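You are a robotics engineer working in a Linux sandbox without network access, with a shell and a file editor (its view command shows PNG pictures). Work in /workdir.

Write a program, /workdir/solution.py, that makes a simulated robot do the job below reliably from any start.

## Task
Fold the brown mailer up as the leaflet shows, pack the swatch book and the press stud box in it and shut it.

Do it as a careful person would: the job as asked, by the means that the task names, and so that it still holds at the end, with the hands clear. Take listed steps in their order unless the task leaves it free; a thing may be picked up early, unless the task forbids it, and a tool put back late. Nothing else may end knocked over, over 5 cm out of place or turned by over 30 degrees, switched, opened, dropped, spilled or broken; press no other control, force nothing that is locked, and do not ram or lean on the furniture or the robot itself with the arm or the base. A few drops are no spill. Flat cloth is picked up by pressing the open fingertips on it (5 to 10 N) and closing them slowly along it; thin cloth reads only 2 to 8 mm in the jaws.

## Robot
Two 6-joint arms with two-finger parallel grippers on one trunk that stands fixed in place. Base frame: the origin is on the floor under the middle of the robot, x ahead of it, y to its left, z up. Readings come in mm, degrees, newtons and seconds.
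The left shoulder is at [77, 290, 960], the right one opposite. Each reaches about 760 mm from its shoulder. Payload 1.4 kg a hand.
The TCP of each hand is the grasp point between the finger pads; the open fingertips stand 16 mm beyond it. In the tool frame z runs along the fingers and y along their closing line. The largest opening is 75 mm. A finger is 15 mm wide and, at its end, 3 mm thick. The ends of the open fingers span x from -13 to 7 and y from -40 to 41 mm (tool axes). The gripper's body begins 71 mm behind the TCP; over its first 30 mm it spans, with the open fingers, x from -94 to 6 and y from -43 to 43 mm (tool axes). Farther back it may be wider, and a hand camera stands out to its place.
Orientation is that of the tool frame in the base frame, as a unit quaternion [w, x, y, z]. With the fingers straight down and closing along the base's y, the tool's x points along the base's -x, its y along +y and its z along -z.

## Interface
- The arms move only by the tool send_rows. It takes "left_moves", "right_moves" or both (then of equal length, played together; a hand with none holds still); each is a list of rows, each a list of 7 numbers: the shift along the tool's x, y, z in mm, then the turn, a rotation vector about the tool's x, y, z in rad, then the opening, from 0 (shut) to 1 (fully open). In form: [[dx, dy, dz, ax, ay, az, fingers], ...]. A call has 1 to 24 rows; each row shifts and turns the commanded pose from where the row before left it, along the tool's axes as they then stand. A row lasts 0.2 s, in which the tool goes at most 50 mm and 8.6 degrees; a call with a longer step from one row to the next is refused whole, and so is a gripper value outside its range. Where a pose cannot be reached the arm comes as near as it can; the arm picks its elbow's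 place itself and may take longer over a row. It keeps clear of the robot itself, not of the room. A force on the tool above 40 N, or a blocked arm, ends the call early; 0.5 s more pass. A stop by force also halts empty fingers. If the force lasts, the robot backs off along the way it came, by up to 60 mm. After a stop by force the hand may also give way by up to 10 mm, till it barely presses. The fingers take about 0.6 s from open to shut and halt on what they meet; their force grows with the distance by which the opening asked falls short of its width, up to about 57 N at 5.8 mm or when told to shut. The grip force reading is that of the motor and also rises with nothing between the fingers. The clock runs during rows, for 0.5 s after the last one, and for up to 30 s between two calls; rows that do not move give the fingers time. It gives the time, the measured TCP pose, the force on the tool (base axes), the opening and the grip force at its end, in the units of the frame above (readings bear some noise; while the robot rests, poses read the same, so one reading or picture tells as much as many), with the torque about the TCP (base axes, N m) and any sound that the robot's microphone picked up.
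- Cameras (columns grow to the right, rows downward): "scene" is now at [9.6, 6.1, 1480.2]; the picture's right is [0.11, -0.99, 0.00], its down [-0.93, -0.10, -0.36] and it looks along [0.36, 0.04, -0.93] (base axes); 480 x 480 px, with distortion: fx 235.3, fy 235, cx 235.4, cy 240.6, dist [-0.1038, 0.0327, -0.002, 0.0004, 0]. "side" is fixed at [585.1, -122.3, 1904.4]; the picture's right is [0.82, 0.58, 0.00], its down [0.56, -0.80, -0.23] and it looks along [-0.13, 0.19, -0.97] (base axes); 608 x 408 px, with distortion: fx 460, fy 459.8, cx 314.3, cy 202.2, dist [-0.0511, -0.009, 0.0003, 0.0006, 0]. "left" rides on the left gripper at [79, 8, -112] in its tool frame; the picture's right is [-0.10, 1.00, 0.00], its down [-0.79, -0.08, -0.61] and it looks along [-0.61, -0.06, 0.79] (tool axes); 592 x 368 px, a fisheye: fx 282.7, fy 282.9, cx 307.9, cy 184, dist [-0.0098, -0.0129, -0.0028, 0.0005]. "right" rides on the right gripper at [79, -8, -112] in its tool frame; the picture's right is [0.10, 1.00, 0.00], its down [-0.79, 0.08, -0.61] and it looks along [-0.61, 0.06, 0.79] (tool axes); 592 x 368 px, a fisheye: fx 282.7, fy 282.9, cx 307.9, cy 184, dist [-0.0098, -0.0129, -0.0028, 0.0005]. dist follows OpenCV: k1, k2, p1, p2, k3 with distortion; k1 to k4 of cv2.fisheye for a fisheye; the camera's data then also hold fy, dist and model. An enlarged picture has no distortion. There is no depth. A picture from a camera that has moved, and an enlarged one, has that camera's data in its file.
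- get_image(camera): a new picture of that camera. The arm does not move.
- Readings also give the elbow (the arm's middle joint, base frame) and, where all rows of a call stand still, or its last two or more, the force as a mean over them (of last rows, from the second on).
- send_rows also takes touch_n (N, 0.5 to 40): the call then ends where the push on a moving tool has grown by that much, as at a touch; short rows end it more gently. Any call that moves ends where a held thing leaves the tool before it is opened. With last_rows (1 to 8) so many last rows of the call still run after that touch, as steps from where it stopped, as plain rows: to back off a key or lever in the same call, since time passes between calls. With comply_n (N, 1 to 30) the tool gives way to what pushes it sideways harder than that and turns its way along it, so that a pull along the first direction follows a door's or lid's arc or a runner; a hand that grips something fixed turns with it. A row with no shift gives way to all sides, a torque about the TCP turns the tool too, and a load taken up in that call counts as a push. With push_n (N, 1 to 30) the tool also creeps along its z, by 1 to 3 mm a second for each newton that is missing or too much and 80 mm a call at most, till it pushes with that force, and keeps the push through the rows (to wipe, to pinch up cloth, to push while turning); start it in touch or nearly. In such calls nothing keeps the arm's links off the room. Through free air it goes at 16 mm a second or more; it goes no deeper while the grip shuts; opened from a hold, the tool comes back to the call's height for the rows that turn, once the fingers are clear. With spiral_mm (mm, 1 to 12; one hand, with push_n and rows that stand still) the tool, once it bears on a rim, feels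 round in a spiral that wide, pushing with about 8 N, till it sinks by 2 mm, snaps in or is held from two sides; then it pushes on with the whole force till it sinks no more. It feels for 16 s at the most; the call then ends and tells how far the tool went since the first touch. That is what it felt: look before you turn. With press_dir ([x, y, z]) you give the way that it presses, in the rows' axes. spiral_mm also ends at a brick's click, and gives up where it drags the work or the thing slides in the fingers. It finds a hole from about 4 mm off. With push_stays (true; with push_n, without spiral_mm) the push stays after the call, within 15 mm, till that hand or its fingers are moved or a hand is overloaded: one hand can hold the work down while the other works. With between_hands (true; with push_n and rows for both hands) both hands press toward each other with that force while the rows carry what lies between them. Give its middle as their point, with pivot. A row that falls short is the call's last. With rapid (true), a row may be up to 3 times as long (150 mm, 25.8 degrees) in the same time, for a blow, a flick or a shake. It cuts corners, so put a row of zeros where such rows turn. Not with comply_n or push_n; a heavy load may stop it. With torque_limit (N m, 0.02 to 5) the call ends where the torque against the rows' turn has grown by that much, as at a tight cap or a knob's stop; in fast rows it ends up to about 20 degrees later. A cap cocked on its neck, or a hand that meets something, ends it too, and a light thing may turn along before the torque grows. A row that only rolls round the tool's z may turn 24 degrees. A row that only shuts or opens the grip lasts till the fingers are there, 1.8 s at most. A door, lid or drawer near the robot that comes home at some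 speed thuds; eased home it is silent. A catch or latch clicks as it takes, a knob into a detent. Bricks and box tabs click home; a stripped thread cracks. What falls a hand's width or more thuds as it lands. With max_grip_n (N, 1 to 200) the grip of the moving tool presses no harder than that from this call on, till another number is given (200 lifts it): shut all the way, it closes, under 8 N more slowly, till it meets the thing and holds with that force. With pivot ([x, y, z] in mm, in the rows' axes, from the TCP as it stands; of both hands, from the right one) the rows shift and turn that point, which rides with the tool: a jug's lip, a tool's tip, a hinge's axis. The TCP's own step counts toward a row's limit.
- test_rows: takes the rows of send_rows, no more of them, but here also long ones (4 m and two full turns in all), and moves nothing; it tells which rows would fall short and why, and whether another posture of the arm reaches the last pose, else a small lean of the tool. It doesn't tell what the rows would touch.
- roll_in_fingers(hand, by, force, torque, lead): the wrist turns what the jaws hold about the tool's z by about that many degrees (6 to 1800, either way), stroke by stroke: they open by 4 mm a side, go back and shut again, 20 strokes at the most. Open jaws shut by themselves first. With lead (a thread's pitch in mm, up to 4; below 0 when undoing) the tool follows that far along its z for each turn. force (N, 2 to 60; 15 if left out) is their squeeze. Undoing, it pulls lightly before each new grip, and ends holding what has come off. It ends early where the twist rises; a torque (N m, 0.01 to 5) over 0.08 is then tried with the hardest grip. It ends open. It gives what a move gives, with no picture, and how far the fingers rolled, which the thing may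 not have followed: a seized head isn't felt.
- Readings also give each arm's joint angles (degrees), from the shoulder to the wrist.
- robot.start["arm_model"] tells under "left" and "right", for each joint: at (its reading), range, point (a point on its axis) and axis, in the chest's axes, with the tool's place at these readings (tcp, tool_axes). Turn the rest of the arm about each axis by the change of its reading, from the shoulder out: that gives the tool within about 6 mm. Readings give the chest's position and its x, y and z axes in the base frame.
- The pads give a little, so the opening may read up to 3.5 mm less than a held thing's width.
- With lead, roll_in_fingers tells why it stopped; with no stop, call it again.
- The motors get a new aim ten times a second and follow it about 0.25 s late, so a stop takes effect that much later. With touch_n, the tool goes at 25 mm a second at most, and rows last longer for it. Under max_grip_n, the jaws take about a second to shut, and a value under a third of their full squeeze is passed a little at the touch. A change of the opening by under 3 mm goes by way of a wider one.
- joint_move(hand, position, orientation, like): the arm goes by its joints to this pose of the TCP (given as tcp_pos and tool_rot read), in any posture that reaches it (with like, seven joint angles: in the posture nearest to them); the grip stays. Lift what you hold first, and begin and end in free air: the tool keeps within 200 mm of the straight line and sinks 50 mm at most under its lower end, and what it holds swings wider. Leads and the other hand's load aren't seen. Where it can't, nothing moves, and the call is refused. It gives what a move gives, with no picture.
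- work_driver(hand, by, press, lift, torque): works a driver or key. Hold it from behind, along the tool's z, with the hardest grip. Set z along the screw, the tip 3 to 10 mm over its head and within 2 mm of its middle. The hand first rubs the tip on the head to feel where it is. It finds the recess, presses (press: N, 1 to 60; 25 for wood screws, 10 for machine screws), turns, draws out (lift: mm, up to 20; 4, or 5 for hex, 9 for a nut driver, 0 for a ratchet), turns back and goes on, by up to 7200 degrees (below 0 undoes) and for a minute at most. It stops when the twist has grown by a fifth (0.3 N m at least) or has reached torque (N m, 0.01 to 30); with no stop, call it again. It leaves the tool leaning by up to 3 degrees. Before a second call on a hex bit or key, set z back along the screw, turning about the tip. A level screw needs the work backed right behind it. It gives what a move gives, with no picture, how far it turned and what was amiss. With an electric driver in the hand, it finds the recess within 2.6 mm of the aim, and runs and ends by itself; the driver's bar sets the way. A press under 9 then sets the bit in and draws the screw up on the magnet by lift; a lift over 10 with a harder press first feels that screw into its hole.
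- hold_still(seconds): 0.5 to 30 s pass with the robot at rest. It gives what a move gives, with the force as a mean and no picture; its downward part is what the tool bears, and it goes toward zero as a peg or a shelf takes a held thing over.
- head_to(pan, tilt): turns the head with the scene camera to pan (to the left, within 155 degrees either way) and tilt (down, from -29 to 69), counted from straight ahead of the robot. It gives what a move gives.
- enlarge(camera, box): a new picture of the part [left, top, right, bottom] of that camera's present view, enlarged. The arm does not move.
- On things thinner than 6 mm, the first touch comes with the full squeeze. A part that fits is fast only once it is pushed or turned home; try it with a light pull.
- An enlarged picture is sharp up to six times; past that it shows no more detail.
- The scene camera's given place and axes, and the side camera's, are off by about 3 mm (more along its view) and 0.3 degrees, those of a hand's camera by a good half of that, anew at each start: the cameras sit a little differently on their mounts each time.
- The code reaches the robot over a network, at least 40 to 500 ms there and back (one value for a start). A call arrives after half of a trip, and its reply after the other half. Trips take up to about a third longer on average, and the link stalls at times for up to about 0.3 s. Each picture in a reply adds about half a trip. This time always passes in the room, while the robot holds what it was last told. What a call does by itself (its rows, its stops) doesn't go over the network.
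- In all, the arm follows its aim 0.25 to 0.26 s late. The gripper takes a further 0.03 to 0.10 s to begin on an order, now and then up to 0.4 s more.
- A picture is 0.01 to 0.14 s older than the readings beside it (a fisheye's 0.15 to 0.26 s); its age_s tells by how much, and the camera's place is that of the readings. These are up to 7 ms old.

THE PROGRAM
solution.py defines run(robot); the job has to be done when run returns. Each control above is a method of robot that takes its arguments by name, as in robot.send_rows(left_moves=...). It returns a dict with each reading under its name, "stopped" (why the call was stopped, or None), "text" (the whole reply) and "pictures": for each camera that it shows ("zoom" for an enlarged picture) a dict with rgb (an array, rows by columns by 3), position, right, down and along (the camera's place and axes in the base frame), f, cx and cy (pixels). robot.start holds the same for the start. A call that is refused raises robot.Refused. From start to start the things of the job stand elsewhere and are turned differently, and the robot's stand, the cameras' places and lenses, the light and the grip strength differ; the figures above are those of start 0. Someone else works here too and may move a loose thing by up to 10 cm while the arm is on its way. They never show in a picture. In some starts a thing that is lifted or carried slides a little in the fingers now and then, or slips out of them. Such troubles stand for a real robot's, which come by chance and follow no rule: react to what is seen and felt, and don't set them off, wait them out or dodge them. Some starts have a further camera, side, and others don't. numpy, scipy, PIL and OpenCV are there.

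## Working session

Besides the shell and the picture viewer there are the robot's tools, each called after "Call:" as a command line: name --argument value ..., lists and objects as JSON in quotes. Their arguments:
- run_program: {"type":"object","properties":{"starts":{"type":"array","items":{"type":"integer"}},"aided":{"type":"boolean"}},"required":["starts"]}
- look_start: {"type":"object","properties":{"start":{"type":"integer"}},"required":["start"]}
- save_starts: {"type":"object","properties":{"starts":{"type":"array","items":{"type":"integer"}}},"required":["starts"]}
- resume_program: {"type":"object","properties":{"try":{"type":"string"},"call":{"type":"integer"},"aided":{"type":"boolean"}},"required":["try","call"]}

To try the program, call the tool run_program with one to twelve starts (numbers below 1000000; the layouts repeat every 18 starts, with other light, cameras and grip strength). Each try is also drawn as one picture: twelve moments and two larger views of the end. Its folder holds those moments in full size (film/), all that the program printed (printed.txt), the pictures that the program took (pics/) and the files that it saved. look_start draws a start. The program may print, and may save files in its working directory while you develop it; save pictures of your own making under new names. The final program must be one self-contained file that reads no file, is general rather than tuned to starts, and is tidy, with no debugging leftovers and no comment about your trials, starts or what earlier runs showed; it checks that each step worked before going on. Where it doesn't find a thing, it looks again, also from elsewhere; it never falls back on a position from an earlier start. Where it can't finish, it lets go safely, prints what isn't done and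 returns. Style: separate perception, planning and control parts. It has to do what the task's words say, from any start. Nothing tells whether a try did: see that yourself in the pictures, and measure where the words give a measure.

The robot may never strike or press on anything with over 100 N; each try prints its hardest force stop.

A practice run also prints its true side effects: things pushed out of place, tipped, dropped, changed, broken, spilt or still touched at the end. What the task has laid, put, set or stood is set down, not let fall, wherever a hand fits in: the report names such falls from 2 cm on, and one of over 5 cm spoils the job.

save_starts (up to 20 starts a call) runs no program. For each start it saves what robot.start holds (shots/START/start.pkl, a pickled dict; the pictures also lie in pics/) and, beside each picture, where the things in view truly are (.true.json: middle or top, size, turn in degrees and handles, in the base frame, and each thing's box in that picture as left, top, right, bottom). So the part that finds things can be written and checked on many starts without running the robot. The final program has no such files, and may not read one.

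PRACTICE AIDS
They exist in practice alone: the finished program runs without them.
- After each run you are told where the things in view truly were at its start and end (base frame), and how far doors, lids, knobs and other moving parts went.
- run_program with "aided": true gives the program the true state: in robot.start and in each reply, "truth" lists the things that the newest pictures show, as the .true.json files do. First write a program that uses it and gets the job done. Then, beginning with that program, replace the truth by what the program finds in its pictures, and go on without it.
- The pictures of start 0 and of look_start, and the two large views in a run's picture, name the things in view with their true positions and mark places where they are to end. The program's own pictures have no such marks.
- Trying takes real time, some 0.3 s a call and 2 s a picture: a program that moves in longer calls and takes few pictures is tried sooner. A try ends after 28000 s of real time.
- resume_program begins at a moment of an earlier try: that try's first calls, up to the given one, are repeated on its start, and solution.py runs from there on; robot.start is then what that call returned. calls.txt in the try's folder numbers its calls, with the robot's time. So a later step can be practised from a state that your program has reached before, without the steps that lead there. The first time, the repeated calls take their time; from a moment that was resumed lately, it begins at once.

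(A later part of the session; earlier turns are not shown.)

Call:
run_program --starts '[31,23,28,27]' --aided true

```text
start 31: the program ran to its end; ended at 759 s after 309 calls; force stops 0; side effects: none; picture: runs/046_start31/film.png
truly, at the start (base frame, mm): brown mailer middle [373.0, 2.0, 741.0], turned -81.0 degrees; swatch book middle [355.0, 390.0, 748.0], turned 65.0 degrees; brown mailer inside top [377.0, 2.0, 743.0], turned -81.0 degrees; press stud box middle [308.0, -296.0, 749.0], turned 6.0 degrees; brown mailer right front ear middle [305.0, -136.0, 741.0], turned to -0.0 degrees (shut 90.0, open 0.0); brown mailer right outer wall middle [394.0, -131.0, 741.0], turned to -0.0 degrees (shut 90.0, open 0.0); brown mailer right wall top middle [399.0, -164.0, 741.0], turned to 0.0 degrees (shut 90.0, open 0.0); brown mailer front wall middle [285.0, -12.0, 741.0], turned to 0.0 degrees (shut 90.0, open 0.0); brown mailer right inner wall middle [404.0, -197.0, 741.0], turned to 0.0 degrees (shut 90.0, open 0.0); brown mailer right back ear middle [480.0, -109.0, 741.0], turned to 0.0 degrees (shut 90.0, open 0.0); brown mailer left front ear middle [267.0, 113.0, 741.0], turned to -0.0 degrees (shut 90.0, open 0.0); brown mailer left wall top middle [347.0, 168.0, 741.0], turned to 0.0 degrees (shut 90.0, open 0.0); brown mailer left inner wall middle [342.0, 200.0, 741.0], turned to 0.0 degrees (shut 90.0, open 0.0); brown mailer left outer wall middle [353.0, 134.0, 741.0], turned to -0.0 degrees (shut 90.0, open 0.0); brown mailer back wall middle [462.0, 15.0, 741.0], turned to -0.0 degrees (shut 90.0, open 0.0); brown mailer left back ear middle [441.0, 140.0, 741.0], turned to 0.0 degrees (shut 90.0, open 0.0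)
truly, at the end (base frame, mm): brown mailer middle [418.0, 20.0, 741.0], turned -81.0 degrees; swatch book middle [356.0, 430.0, 748.0], turned 0.0 degrees; brown mailer inside top [422.0, 20.0, 743.0], turned -81.0 degrees; press stud box middle [281.0, -330.0, 749.0], turned -45.0 degrees; brown mailer left lid wing middle [462.0, 143.0, 861.0], turned to 0.2 degrees (shut 90.0, open 0.0); brown mailer left wall top middle [402.0, 119.0, 803.0], turned to 88.7 degrees (shut 90.0, open 0.0); brown mailer left front ear middle [368.0, 113.0, 772.0], turned to 89.5 degrees (shut 90.0, open 0.0); brown mailer left outer wall middle [401.0, 122.0, 772.0], turned to 89.5 degrees (shut 90.0, open 0.0); brown mailer right wall top middle [442.0, -125.0, 787.0], turned to 53.0 degrees (shut 90.0, open 0.0); brown mailer left inner wall middle [402.0, 115.0, 773.0], turned to 90.7 degrees (shut 90.0, open 0.0); mailer leaflet middle [621.0, 462.0, 873.0], turned -94.0 degrees; brown mailer left back ear middle [435.0, 124.0, 772.0], turned to 89.5 degrees (shut 90.0, open 0.0); brown mailer right inner wall middle [437.0, -97.0, 802.0], turned to 61.1 degrees (shut 90.0, open 0.0)
truly, parts that move: brown mailer right front ear turns from 90 (shut) to 0 (open) degrees: -0 at the start, -7.8 to 141.8 on the way, 83.4 at the end; brown mailer right outer wall turns from 90 (shut) to 0 (open) degrees: -0 at the start, -1.8 to 90 on the way, 43.8 at the end; brown mailer right wall top turns from 90 (shut) to 0 (open) degrees: 0 at the start, 0 to 94.3 on the way, 53 at the end; brown mailer front wall turns from 90 (shut) to 0 (open) degrees: 0 at the start, 0 to 138.2 on the way, 87.3 at the end; brown mailer right inner wall turns from 90 (shut) to 0 (open) degrees: 0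 at the start, 0 to 111.1 on the way, 61.1 at the end; brown mailer right back ear turns from 90 (shut) to 0 (open) degrees: 0 at the start, -0.6 to 135.6 on the way, 83.4 at the end; brown mailer left front ear turns from 90 (shut) to 0 (open) degrees: -0 at the start, -7 to 145.6 on the way, 89.5 at the end; brown mailer left wall top turns from 90 (shut) to 0 (open) degrees: 0 at the start, -0.8 to 97.9 on the way, 88.7 at the end

start 23: the program ran to its end; ended at 155 s after 94 calls; force stops 0; side effects: none; picture: runs/046_start23/film.png
truly, at the start (base frame, mm): brown mailer middle [456.0, 117.0, 741.0], turned -97.0 degrees; swatch book middle [532.0, 516.0, 748.0], turned 62.0 degrees; brown mailer inside top [460.0, 117.0, 743.0], turned -97.0 degrees; press stud box middle [630.0, -116.0, 749.0], turned 72.0 degrees; brown mailer right inner wall middle [433.0, -82.0, 741.0], turned to 0.0 degrees (shut 90.0, open 0.0); brown mailer left front ear middle [383.0, 253.0, 741.0], turned to -0.0 degrees (shut 90.0, open 0.0); brown mailer right wall top middle [437.0, -49.0, 741.0], turned to 0.0 degrees (shut 90.0, open 0.0); brown mailer left inner wall middle [479.0, 317.0, 741.0], turned to 0.0 degrees (shut 90.0, open 0.0); brown mailer left wall top middle [475.0, 284.0, 741.0], turned to 0.0 degrees (shut 90.0, open 0.0)
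truly, at the end (base frame, mm): brown mailer middle [456.0, 117.0, 741.0], turned -97.0 degrees; swatch book middle [516.0, 507.0, 748.0], turned 105.0 degrees; brown mailer inside top [460.0, 117.0, 743.0], turned -97.0 degrees; press stud box middle [630.0, -116.0, 749.0], turned 72.0 degrees; brown mailer left front ear middle [383.0, 253.0, 741.0], turned to -0.0 degrees (shut 90.0, open 0.0); brown mailer left inner wall middle [479.0, 317.0, 741.0], turned to 0.0 degrees (shut 90.0, open 0.0); brown mailer left wall top middle [475.0, 284.0, 741.0], turned to 0.0 degrees (shut 90.0, open 0.0); brown mailer left outer wall middle [471.0, 251.0, 741.0], turned to -0.0 degrees (shut 90.0, open 0.0); brown mailer front wall middle [367.0, 128.0, 741.0], turned to -0.0 degrees (shut 90.0, open 0.0)
truly, parts that move: brown mailer right inner wall turns from 90 (shut) to 0 (open) degrees: 0 at the start, 0 to 0 on the way, 0 at the end; brown mailer left front ear turns from 90 (shut) to 0 (open) degrees: -0 at the start, -0 to -0 on the way, -0 at the end; brown mailer right wall top turns from 90 (shut) to 0 (open) degrees: 0 at the start, 0 to 0 on the way, 0 at the end; brown mailer left inner wall turns from 90 (shut) to 0 (open) degrees: 0 at the start, 0 to 0 on the way, 0 at the end; brown mailer left wall top turns from 90 (shut) to 0 (open) degrees: 0 at the start, 0 to 0 on the way, 0 at the end; brown mailer left outer wall turns from 90 (shut) to 0 (open) degrees: -0 at the start, -0 to -0 on the way, -0 at the end; brown mailer front wall turns from 90 (shut) to 0 (open) degrees: -0 at the start, -0 to -0 on the way, -0 at the end; brown mailer left back ear turns from 90 (shut) to 0 (open) degrees: 0 at the start, 0 to 0 on the way, 0 at the end

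start 28: the program ran to its end; ended at 730 s after 347 calls; force stops 1, the hardest at 40 N; side effects: none; picture: runs/046_start28/film.png
truly, at the start (base frame, mm): brown mailer middle [390.0, -3.0, 741.0], turned 59.0 degrees; swatch book middle [303.0, 356.0, 748.0], turned 80.0 degrees; brown mailer inside top [387.0, -1.0, 743.0], turned 59.0 degrees; press stud box middle [443.0, -240.0, 749.0], turned 157.0 degrees; brown mailer left outer wall middle [322.0, -118.0, 741.0], turned to -0.0 degrees (shut 90.0, open 0.0); brown mailer left wall top middle [304.0, -147.0, 741.0], turned to 0.0 degrees (shut 90.0, open 0.0); brown mailer left back ear middle [250.0, -66.0, 741.0], turned to 0.0 degrees (shut 90.0, open 0.0); brown mailer left inner wall middle [287.0, -176.0, 741.0], turned to 0.0 degrees (shut 90.0, open 0.0); brown mailer left front ear middle [401.0, -157.0, 741.0], turned to -0.0 degrees (shut 90.0, open 0.0); brown mailer back wall middle [313.0, 43.0, 741.0], turned to -0.0 degrees (shut 90.0, open 0.0); brown mailer front wall middle [467.0, -49.0, 741.0], turned to 0.0 degrees (shut 90.0, open 0.0); brown mailer right lid wing middle [295.0, 187.0, 741.0], turned to 0.0 degrees (shut 90.0, open 0.0); brown mailer left lid wing middle [178.0, -10.0, 741.0], turned to 0.0 degrees (shut 90.0, open 0.0); brown mailer right back ear middle [379.0, 150.0, 741.0], turned to 0.0 degrees (shut 90.0, open 0.0); brown mailer lid middle [238.0, 88.0, 741.0], turned to -0.0 degrees (shut 90.0, open 0.0); brown mailer tuck flap middle [165.0, 131.0, 741.0], turned to -0.0 degrees (shut 90.0, open 0.0)
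truly, at the end (base frame, mm): brown mailer middle [421.0, 3.0, 741.0], turned -80.0 degrees; swatch book middle [274.0, 365.0, 748.0], turned 90.0 degrees; brown mailer inside top [425.0, 3.0, 743.0], turned -80.0 degrees; press stud box middle [553.0, -320.0, 749.0], turned -150.0 degrees; brown mailer left lid wing middle [466.0, 127.0, 861.0], turned to 0.3 degrees (shut 90.0, open 0.0); brown mailer right wall top middle [447.0, -143.0, 786.0], turned to 52.0 degrees (shut 90.0, open 0.0); brown mailer left wall top middle [403.0, 101.0, 803.0], turned to 87.1 degrees (shut 90.0, open 0.0); brown mailer left front ear middle [369.0, 95.0, 772.0], turned to 89.5 degrees (shut 90.0, open 0.0); brown mailer right inner wall middle [442.0, -116.0, 802.0], turned to 61.6 degrees (shut 90.0, open 0.0); brown mailer right front ear middle [405.0, -105.0, 772.0], turned to 82.5 degrees (shut 90.0, open 0.0); brown mailer left outer wall middle [403.0, 105.0, 772.0], turned to 89.5 degrees (shut 90.0, open 0.0); brown mailer left inner wall middle [404.0, 98.0, 773.0], turned to 92.2 degrees (shut 90.0, open 0.0)
truly, parts that move: brown mailer left outer wall turns from 90 (shut) to 0 (open) degrees: -0 at the start, -0 to 90.4 on the way, 89.5 at the end; brown mailer left wall top turns from 90 (shut) to 0 (open) degrees: 0 at the start, -0.8 to 98.1 on the way, 87.1 at the end; brown mailer left back ear turns from 90 (shut) to 0 (open) degrees: 0 at the start, -4.6 to 143.8 on the way, 89.5 at the end; brown mailer left inner wall turns from 90 (shut) to 0 (open) degrees: 0 at the start, 0 to 109.9 on the way, 92.2 at the end; brown mailer left front ear turns from 90 (shut) to 0 (open) degrees: -0 at the start, -8.3 to 146.2 on the way, 89.5 at the end; brown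 mailer back wall turns from 90 (shut) to 0 (open) degrees: -0 at the start, -0 to 87.1 on the way, 86.7 at the end; brown mailer front wall turns from 90 (shut) to 0 (open) degrees: 0 at the start, 0 to 138.8 on the way, 86.7 at the end; brown mailer right lid wing turns from 90 (shut) to 0 (open) degrees: 0 at the start, 0 to 1.2 on the way, 0.9 at the end

start 27: the program ran to its end; ended at 691 s after 318 calls; force stops 2, the hardest at 40 N; side effects: none; picture: runs/046_start27/film.png
truly, at the start (base frame, mm): brown mailer middle [299.0, 81.0, 741.0], turned -103.0 degrees; swatch book middle [353.0, 396.0, 748.0], turned -120.0 degrees; brown mailer inside top [303.0, 80.0, 743.0], turned -103.0 degrees; press stud box middle [409.0, -326.0, 749.0], turned 104.0 degrees; brown mailer left outer wall middle [328.0, 212.0, 741.0], turned to -0.0 degrees (shut 90.0, open 0.0); brown mailer left wall top middle [336.0, 245.0, 741.0], turned to 0.0 degrees (shut 90.0, open 0.0); brown mailer left inner wall middle [343.0, 277.0, 741.0], turned to 0.0 degrees (shut 90.0, open 0.0); brown mailer left front ear middle [241.0, 223.0, 741.0], turned to -0.0 degrees (shut 90.0, open 0.0); brown mailer left back ear middle [413.0, 185.0, 741.0], turned to 0.0 degrees (shut 90.0, open 0.0); brown mailer front wall middle [212.0, 100.0, 741.0], turned to 0.0 degrees (shut 90.0, open 0.0); brown mailer back wall middle [387.0, 61.0, 741.0], turned to -0.0 degrees (shut 90.0, open 0.0); brown mailer left lid wing middle [498.0, 154.0, 741.0], turned to 0.0 degrees (shut 90.0, open 0.0); brown mailer lid middle [472.0, 42.0, 741.0], turned to -0.0 degrees (shut 90.0, open 0.0); water sprayer middle [714.0, -585.0, 912.0], turned 180.0 degrees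; mailer leaflet middle [599.0, 417.0, 873.0], turned -92.0 degrees; brown mailer right outer wall middle [270.0, -50.0, 741.0], turned to -0.0 degrees (shut 90.0, open 0.0)
truly, at the end (base frame, mm): brown mailer middle [403.0, 0.0, 741.0], turned -84.0 degrees; swatch book middle [349.0, 414.0, 748.0], turned -180.0 degrees; brown mailer inside top [407.0, 1.0, 743.0], turned -84.0 degrees; press stud box middle [280.0, -343.0, 749.0], turned 135.0 degrees; brown mailer right wall top middle [417.0, -141.0, 791.0], turned to 55.2 degrees (shut 90.0, open 0.0); mailer leaflet middle [599.0, 417.0, 873.0], turned -92.0 degrees; brown mailer left lid wing middle [457.0, 121.0, 861.0], turned to 0.3 degrees (shut 90.0, open 0.0); brown mailer right inner wall middle [414.0, -113.0, 806.0], turned to 53.1 degrees (shut 90.0, open 0.0); brown mailer left wall top middle [392.0, 100.0, 803.0], turned to 84.6 degrees (shut 90.0, open 0.0); brown mailer left front ear middle [358.0, 96.0, 772.0], turned to 89.5 degrees (shut 90.0, open 0.0); brown mailer right front ear middle [379.0, -105.0, 772.0], turned to 83.6 degrees (shut 90.0, open 0.0); brown mailer left outer wall middle [392.0, 103.0, 772.0], turned to 89.5 degrees (shut 90.0, open 0.0); brown mailer right outer wall middle [415.0, -122.0, 765.0], turned to 48.8 degrees (shut 90.0, open 0.0); brown mailer left inner wall middle [393.0, 96.0, 773.0], turned to 94.7 degrees (shut 90.0, open 0.0)
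truly, parts that move: brown mailer left outer wall turns from 90 (shut) to 0 (open) degrees: -0 at the start, -0 to 90.4 on the way, 89.5 at the end; brown mailer left wall top turns from 90 (shut) to 0 (open) degrees: 0 at the start, -0.8 to 98.5 on the way, 84.6 at the end; brown mailer left inner wall turns from 90 (shut) to 0 (open) degrees: 0 at the start, 0 to 110.3 on the way, 94.7 at the end; brown mailer left front ear turns from 90 (shut) to 0 (open) degrees: -0 at the start, -10.4 to 144.4 on the way, 89.5 at the end; brown mailer left back ear turns from 90 (shut) to 0 (open) degrees: 0 at the start, -4.3 to 140.7 on the way, 89.5 at the end; brown mailer front wall turns from 90 (shut) to 0 (open) degrees: 0 at the start, 0 to 139.8 on the way, 86.5 at the end; brown mailer back wall turns from 90 (shut) to 0 (open) degrees: -0 at the start, -0 to 87.1 on the way, 85.8 at the end; brown mailer left lid wing turns from 90 (shut) to 0 (open) degrees: 0 at the start, 0 to 0.4 on the way, 0.3 at the end
```

```bash
cd /workdir; cp -r prog bak/prog_046; for s in 31 23 28 27; do echo "--- $s"; sed 's/  */ /g; s/\. / /g; s/\.\]/]/g' runs/046_start$s/out.txt | cut -c1-150; done
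```

```text
--- 31
survey [372.9 -2.3] 8.9 [ 202 -414] [516 250 -2.5] goal [402 6] 4.0
cal 8 8 [ 0 0 -1 -2 1 -4 -8 -5 4]
cal 8 8 [ 0 0 -0 -1 2 -0 -3 -1 6]
[45] 372,-2,9 [-1 -4 -0] 0.99
== CK 0 measure the mailer and call 45 t 93.3
[46] 372,-2,9 [-1 -4 -0] 0.99
[48] loc swatc [354 387 65] [-1 -3 -0]
[50] loc press [ 308 -301 6] [ 0 -5 0]
[52] hand swatc [356 388 65] [ 1 -2 -0]
[63] loc press [ 308 -301 6] [ 0 -5 0]
[65] loc swatc [355 427 180] [-1 -3 -0]
[67] hand press [ 310 -302 6] [ 2 -6 -0]
[82] 403,4,7 [-1 -4 -0] 0.95
[89] 402,6,5 [-2 -3 -0] 0.95
== CK 1 slide the mailer to wh call 90 t 187.2
[91] 403,5,5 [-1 -4 -0] 0.98 F=0
[123] 406,5,6 [-1 -4 0] 0.98 F=82
== CK 2 fold the front wall up call 123 t 278.4
[127] 406,5,6 [-1 -4 -0] 0.96 B=2
[151] 407,5,6 [-0 -4 0] 0.96 B=13
[160] 407,7,7 [-1 -3 1] 0.89 B=82
== CK 3 fold the back wall up call 161 t 393.9
[167] 407,6,6 [-1 -4 0] 0.95 F=81 B=81 Rfe=-0 Rbe=-0(3)
[176] 407,7,6 [-1 -3 0] 0.95 F=74 B=75 Rfe=78 Rbe=73
[184] 407,7,7 [-1 -3 1] 0.94 F=74 B=75 Lfe=-1 Lbe=-5(-1)
[193] 407,7,6 [-1 -3 0] 0.93 F=72 B=73 Lfe=80 Lbe=75
[201] 407,7,7 [-1 -3 1] 0.94 Lo=30
== CK 4 fold the ears in call 203 t 515.4
[204] 407,7,7 [-1 -4 1] 0.92 F=72 B=72
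[209] 408,7,7 [-0 -4 -0] 0.95 F=87 B=81
[211] 408,7,7 [-0 -4 -0] 0.93 F=88 B=84
[213] 408,7,7 [-0 -4 -0] 0.95 F=88 B=86
[227] 408,7,7 [-0 -4 -0] 0.90 Lo=89
 # 231 heard: click, click
== CK 5 lock the left side wal call 239 t 599.8
[240] 408,7,7 [-0 -4 1] 0.92 F=88 B=87
[251] 409,6,6 [-0 -4 0] 0.90 Ro=27
[267] 409,6,6 [-0 -4 0] 0.49 Ro=90 Rt=90(53) Ri=90(61)
!! FAIL 267 the mailer does not look as it should
[280] 408,9,6 [ 0 -4 0] 0.69 F=85 B=86 Ro=91(50) Rt=90(53) Ri=90(61)
[299] 420,15,9 [ 0 -5 0] 0.65 Ro=42 Rt=91(53) Ri=91(61)
!! FAIL 299 the right outer panel stands at 42 degrees
!! GAVE UP lock the right side wall the right outer panel stands at 42 degrees
--- 23
survey [453.1 114.3] -6.54 [ 346 -314] [724 346 0] goal [410 0] 0.0
cal 8 8 [ 0 0 -1 -3 -1 1 -15 4 5]
cal 7 7 [-0 0 -1 -1 -1 -1 -3 -5 5]
[43] 452,114,-6 [-4 -3 1] 0.80
== CK 0 measure the mailer and call 43 t 80.6
[44] 452,114,-7 [-4 -3 0] 0.79
[46] loc swatc [530 513 62] [-2 -3 -0]
[48] loc press [ 628 -119 72] [-2 -3 -0]
[50] hand swatc [526 512 61] [-6 -4 -1]
[61] loc press [ 628 -119 72] [-2 -3 -0]
[63] loc swatc [514 505 106] [-2 -2 1]
[65] hand press None None
!! FAIL 65 the press stud box is not where it was
[76] 452,114,-7 [-4 -3 0] 0.79
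[78] loc swatc [514 505 106] [-2 -2 1]
[80] loc press [ 628 -119 72] [-2 -3 -0]
[82] loc swatc [513 505 106] [-3 -2 1]
[84] hand press None None
!! FAIL 84 the press stud box is not where it was
!! GAVE UP slide the mailer to where both hands reach it the press stud box is not where it was
--- 28
survey [389.8 -4.3] 149.4 [ 202 -462] [588 198 5] goal [402 0] 1.0
cal 8 8 [ 0 0 -1 1 2 2 2 -2 3]
cal 8 8 [-0 0 -0 2 0 1 8 -1 2]
[45] 389,-4,149 [-1 -1 0] 0.80
== CK 0 measure the mailer and call 45 t 75.7
[46] 388,-4,149 [-2 -1 0] 0.80
[48] loc swatc [302 354 80] [-1 -2 0]
[50] loc press [ 443 -242 157] [ 0 -2 0]
[52] hand swatc [304 355 80] [ 1 -1 -0]
[63] loc press [ 443 -242 157] [ 0 -2 0]
[65] loc swatc [273 364 91] [-1 -1 1]
[67] hand press [ 445 -242 157] [ 2 -2 -0]
[83] 379,-60,107 [-1 -1 -0] 0.77
[92] 398,-74,74 [-2 -1 0] 0.86
[99] 405,-56,31 [-1 -1 0] 0.95
[106] 400,-8,3 [-2 -1 0] 0.95
== CK 1 slide the mailer to wh call 107 t 195.0
[108] 401,-8,3 [-1 -1 0] 0.96 F=0
[140] 402,-9,4 [-1 -2 0] 0.96 F=83
== CK 2 fold the front wall up call 140 t 275.0
[144] 402,-8,4 [-1 -1 0] 0.96 B=2
!! FAIL 155 the right hand is empty
[169] 404,-4,7 [-2 -1 -0] 0.95 B=2
[193] 405,-4,7 [-1 -1 -0] 0.94 B=14
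[202] 405,-4,7 [ 0 -1 -0] 0.84 B=78
== CK 3 fold the back wall up call 203 t 425.8
[209] 405,-5,7 [-0 -2 -0] 0.92 F=82 B=78 Rfe=-2 Rbe=-1(2)
[218] 405,-5,7 [ 0 -2 -0] 0.93 F=75 B=70 Rfe=78 Rbe=76
[226] 405,-4,7 [-1 -0 -0] 0.90 F=74 B=69 Lfe=-1 Lbe=-5(-1)
[235] 405,-4,7 [-1 -0 -0] 0.91 F=73 B=72 Lfe=79 Lbe=77
[243] 405,-4,7 [-1 -0 -0] 0.93 Lo=29
== CK 4 fold the ears in call 245 t 531.5
[246] 405,-4,7 [-1 -1 -0] 0.90 F=73 B=72
[251] 406,-4,7 [-0 -1 -0] 0.93 F=86 B=81
[253] 405,-4,7 [-1 -1 -0] 0.91 F=89 B=85
[255] 405,-4,7 [-1 -1 -0] 0.92 F=89 B=87
[269] 406,-5,7 [-0 -1 -0] 0.89 Lo=88 Lt=89(70)
 # 273 stopped in row 3 (left hand): the held thing left the tool; the commanded pose is now the measured one
 # 274 stopped in row 3 (left hand): the held thing left the tool; the commanded pose is now the measured one
 # 276 heard: click, click
 # 277 stopped in row 2 (left hand): the held thing left the tool; the commanded pose is now the measured one
== CK 5 lock the left side wal call 286 t 608.8
[287] 406,-6,6 [-1 -1 0] 0.91 F=87 B=84
[298] 408,-7,6 [ 1 -1 0] 0.90 Ro=28
[314] 408,-7,6 [ 0 -2 0] 0.56 Ro=48 Rt=89(52) Ri=89(62)
!! FAIL 314 the right outer panel stands at 48 degrees
[325] 407,-5,7 [-0 -2 1] 0.70 F=85 B=85 Rfe=92(83) Rt=89(52) Ri=89(62)
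 # 337 stopped in row 2 (right hand): the force on the tool passed its limit at 40 N (the readings are from after the
!! FAIL 337 a move was stopped in row 2 (right hand): the force on the tool passed its limit at 40 N (the readings are from after the stop); the comma
!! GAVE UP lock the right side wall a move was stopped in row 2 (right hand): the force on the tool passed its limit at 40 N (the readings are from af
--- 27
survey [304.2 80.1] -12.74 [ 210 -410] [504 206 -2.5] goal [398 -6] 5.0
cal 8 8 [-0 -0 -0 -1 -0 -0 1 0 4]
cal 7 7 [-0 1 -1 -2 0 1 -4 -2 6]
[43] 303,80,-13 [ 4 -1 0] 0.79
== CK 0 measure the mailer and call 43 t 73.5
[44] 303,80,-13 [ 4 -1 0] 0.80
[46] loc swatc [358 395 60] [ 5 -1 0]
[48] loc press [ 413 -328 103] [ 4 -2 -1]
[50] hand swatc [360 396 60] [ 7 0 -0]
[61] loc press [ 413 -328 103] [ 4 -2 -1]
[63] loc swatc [355 414 -0] [ 6 -0 -0]
[65] hand press [ 414 -327 103] [ 5 -1 -1]
[81] 386,8,3 [ 4 -1 -1] 0.95
[87] 398,-4,5 [ 3 -1 -0] 0.93
== CK 1 slide the mailer to wh call 88 t 157.4
[89] 398,-4,5 [ 3 -1 -0] 0.95 F=1
[121] 401,-5,6 [ 4 -1 0] 0.95 F=83
== CK 2 fold the front wall up call 121 t 238.8
[125] 401,-5,6 [ 4 -1 0] 0.94 B=3
[149] 402,-5,6 [ 5 -1 0] 0.95 B=13(10)
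 # 152 stopped in row 8 (right hand): the force on the tool passed its limit at 40 N (the readings are from after the
!! FAIL 152 a move was stopped in row 8 (right hand): the force on the tool passed its limit at 40 N (the readings are from after the stop); the comma
[166] 393,-4,3 [ 5 -2 0] 0.95 B=14
[171] 394,-3,3 [ 6 -1 0] 0.95 B=15(12)
[180] 393,-3,3 [ 5 -1 -0] 0.84 B=83(80)
== CK 3 fold the back wall up call 181 t 393.3
[187] 393,-3,3 [ 5 -1 -0] 0.91 F=82 B=82 Rfe=-1 Rbe=-3(3)
[196] 393,-3,3 [ 5 -1 -0] 0.91 F=74 B=76 Rfe=78 Rbe=74
[204] 393,-3,3 [ 5 -1 -0] 0.91 F=74 B=76 Lfe=-2 Lbe=-6(-1)
[213] 393,-3,3 [ 5 -1 -0] 0.91 F=73 B=74 Lfe=79 Lbe=76
[221] 393,-3,3 [ 5 -1 -0] 0.93 Lo=28
== CK 4 fold the ears in call 223 t 500.1
[224] 393,-3,3 [ 5 -1 -0] 0.91 F=72 B=74
[229] 394,-3,3 [ 6 -1 -0] 0.94 F=83 B=84
[231] 393,-3,3 [ 5 -1 0] 0.95 F=86 B=88
[245] 394,-3,3 [ 5 -2 0] 0.89 Lo=88 Lt=89(70) Rbe=75(85)
 # 250 heard: click, click
== CK 5 lock the left side wal call 257 t 568.7
[258] 394,-2,3 [ 5 -1 -0] 0.91 F=86 B=87
[269] 395,-4,3 [ 6 -2 -0] 0.88 Ro=28
 # 276 stopped in row 17 (right hand): the held thing left the tool; the commanded pose is now the measured one
[287] 396,-4,3 [ 6 -1 -0] 0.57 Ro=50 Rt=88(55) Ri=88(55)
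!! FAIL 287 the right outer panel stands at 50 degrees
[298] 396,-4,3 [ 6 -1 -0] 0.71 F=85 B=86 Rt=88(55) Ri=88(55)
 # 308 stopped in row 10 (right hand): the force on the tool passed its limit at 40 N (the readings are from after th
!! FAIL 308 a move was stopped in row 10 (right hand): the force on the tool passed its limit at 40 N (the readings are from after the stop); the comm
!! GAVE UP lock the right side wall a move was stopped in row 10 (right hand): the force on the tool passed its limit at 40 N (the readings are from a
```

```bash
cd /workdir && wc prog/*.py && ls runs | tail -12
```

```text
## ctx4
028: ear press on ear tops slid off (fragile; dropped). walk_under arc to 70 OK (o=64 -> rest 30). Ideas: F) overbend F,B to 140 + hold (rest~81) and roll over anyway; H) other hand pinches BOTH its ears at X=0 with light grip and strokes down.
tools/sim.py = my own offline mujoco surrogate (dev only, never in solution).
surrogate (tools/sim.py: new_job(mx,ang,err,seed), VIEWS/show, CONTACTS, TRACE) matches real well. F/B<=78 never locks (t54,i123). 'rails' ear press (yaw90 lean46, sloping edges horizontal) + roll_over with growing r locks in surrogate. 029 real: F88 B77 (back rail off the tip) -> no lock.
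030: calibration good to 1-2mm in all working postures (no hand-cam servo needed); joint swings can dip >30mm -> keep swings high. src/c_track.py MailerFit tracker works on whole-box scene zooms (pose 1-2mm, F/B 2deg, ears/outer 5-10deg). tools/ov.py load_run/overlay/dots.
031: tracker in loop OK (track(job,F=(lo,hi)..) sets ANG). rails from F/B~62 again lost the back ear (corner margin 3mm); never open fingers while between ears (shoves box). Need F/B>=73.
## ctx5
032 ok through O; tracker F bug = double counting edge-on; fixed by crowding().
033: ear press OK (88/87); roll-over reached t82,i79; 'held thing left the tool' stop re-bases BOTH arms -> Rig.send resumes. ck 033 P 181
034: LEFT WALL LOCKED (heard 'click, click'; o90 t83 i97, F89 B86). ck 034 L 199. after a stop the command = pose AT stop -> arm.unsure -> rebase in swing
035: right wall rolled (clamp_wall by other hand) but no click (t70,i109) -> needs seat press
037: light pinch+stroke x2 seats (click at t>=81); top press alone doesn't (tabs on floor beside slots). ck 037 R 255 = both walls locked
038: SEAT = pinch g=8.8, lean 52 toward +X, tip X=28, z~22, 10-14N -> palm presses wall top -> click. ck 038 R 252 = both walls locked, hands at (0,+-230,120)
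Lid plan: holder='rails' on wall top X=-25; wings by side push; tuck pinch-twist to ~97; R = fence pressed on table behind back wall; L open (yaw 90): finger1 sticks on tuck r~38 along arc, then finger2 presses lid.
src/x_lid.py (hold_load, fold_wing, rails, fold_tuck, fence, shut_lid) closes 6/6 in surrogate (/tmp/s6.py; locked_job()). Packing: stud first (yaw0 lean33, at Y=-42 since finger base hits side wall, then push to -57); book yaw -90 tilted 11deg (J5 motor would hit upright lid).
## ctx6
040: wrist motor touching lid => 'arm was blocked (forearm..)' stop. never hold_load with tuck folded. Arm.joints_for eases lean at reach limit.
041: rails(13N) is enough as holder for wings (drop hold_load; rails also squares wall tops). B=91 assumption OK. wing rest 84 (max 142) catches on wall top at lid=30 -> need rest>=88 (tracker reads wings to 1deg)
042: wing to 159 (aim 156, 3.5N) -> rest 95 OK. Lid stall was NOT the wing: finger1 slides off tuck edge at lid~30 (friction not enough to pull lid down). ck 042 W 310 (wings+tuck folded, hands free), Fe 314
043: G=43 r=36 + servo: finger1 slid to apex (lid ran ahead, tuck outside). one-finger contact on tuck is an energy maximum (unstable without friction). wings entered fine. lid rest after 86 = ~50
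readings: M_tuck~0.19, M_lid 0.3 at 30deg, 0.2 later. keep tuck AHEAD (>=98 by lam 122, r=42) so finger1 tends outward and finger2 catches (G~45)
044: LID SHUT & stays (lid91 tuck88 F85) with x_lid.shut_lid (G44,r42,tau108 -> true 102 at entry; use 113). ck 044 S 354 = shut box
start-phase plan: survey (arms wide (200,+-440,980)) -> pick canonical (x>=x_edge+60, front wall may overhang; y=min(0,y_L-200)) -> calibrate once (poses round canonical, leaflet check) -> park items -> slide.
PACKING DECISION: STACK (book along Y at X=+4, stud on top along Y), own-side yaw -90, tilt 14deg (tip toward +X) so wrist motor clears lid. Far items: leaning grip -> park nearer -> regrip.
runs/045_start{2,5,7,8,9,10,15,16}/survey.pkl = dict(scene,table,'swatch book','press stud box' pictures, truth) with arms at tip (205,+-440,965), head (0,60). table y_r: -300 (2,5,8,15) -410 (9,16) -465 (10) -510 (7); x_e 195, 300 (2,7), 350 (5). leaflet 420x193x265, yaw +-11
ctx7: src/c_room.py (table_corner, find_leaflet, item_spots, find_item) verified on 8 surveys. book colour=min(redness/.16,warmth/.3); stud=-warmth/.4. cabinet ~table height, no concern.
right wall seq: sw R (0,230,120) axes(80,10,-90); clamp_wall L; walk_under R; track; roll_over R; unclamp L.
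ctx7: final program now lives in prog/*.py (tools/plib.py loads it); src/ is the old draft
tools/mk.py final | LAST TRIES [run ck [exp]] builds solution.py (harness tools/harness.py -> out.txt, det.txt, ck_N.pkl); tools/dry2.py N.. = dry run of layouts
  431  2389 17471 prog/a_model.py
  200  1313  9868 prog/b_see.py
  134   893  7737 prog/c_track.py
   79   532  4096 prog/d_room.py
   73   398  3750 prog/e_watch.py
  158   984  7572 prog/f_plan.py
  379  2466 17790 prog/g_folds.py
  209  1013  9978 prog/h_ctl.py
  372  1582 17188 prog/i_job.py
 2035 11570 95450 total
045_start10
045_start15
045_start16
045_start2
045_start5
045_start7
045_start8
045_start9
046_start23
046_start27
046_start28
046_start31
```

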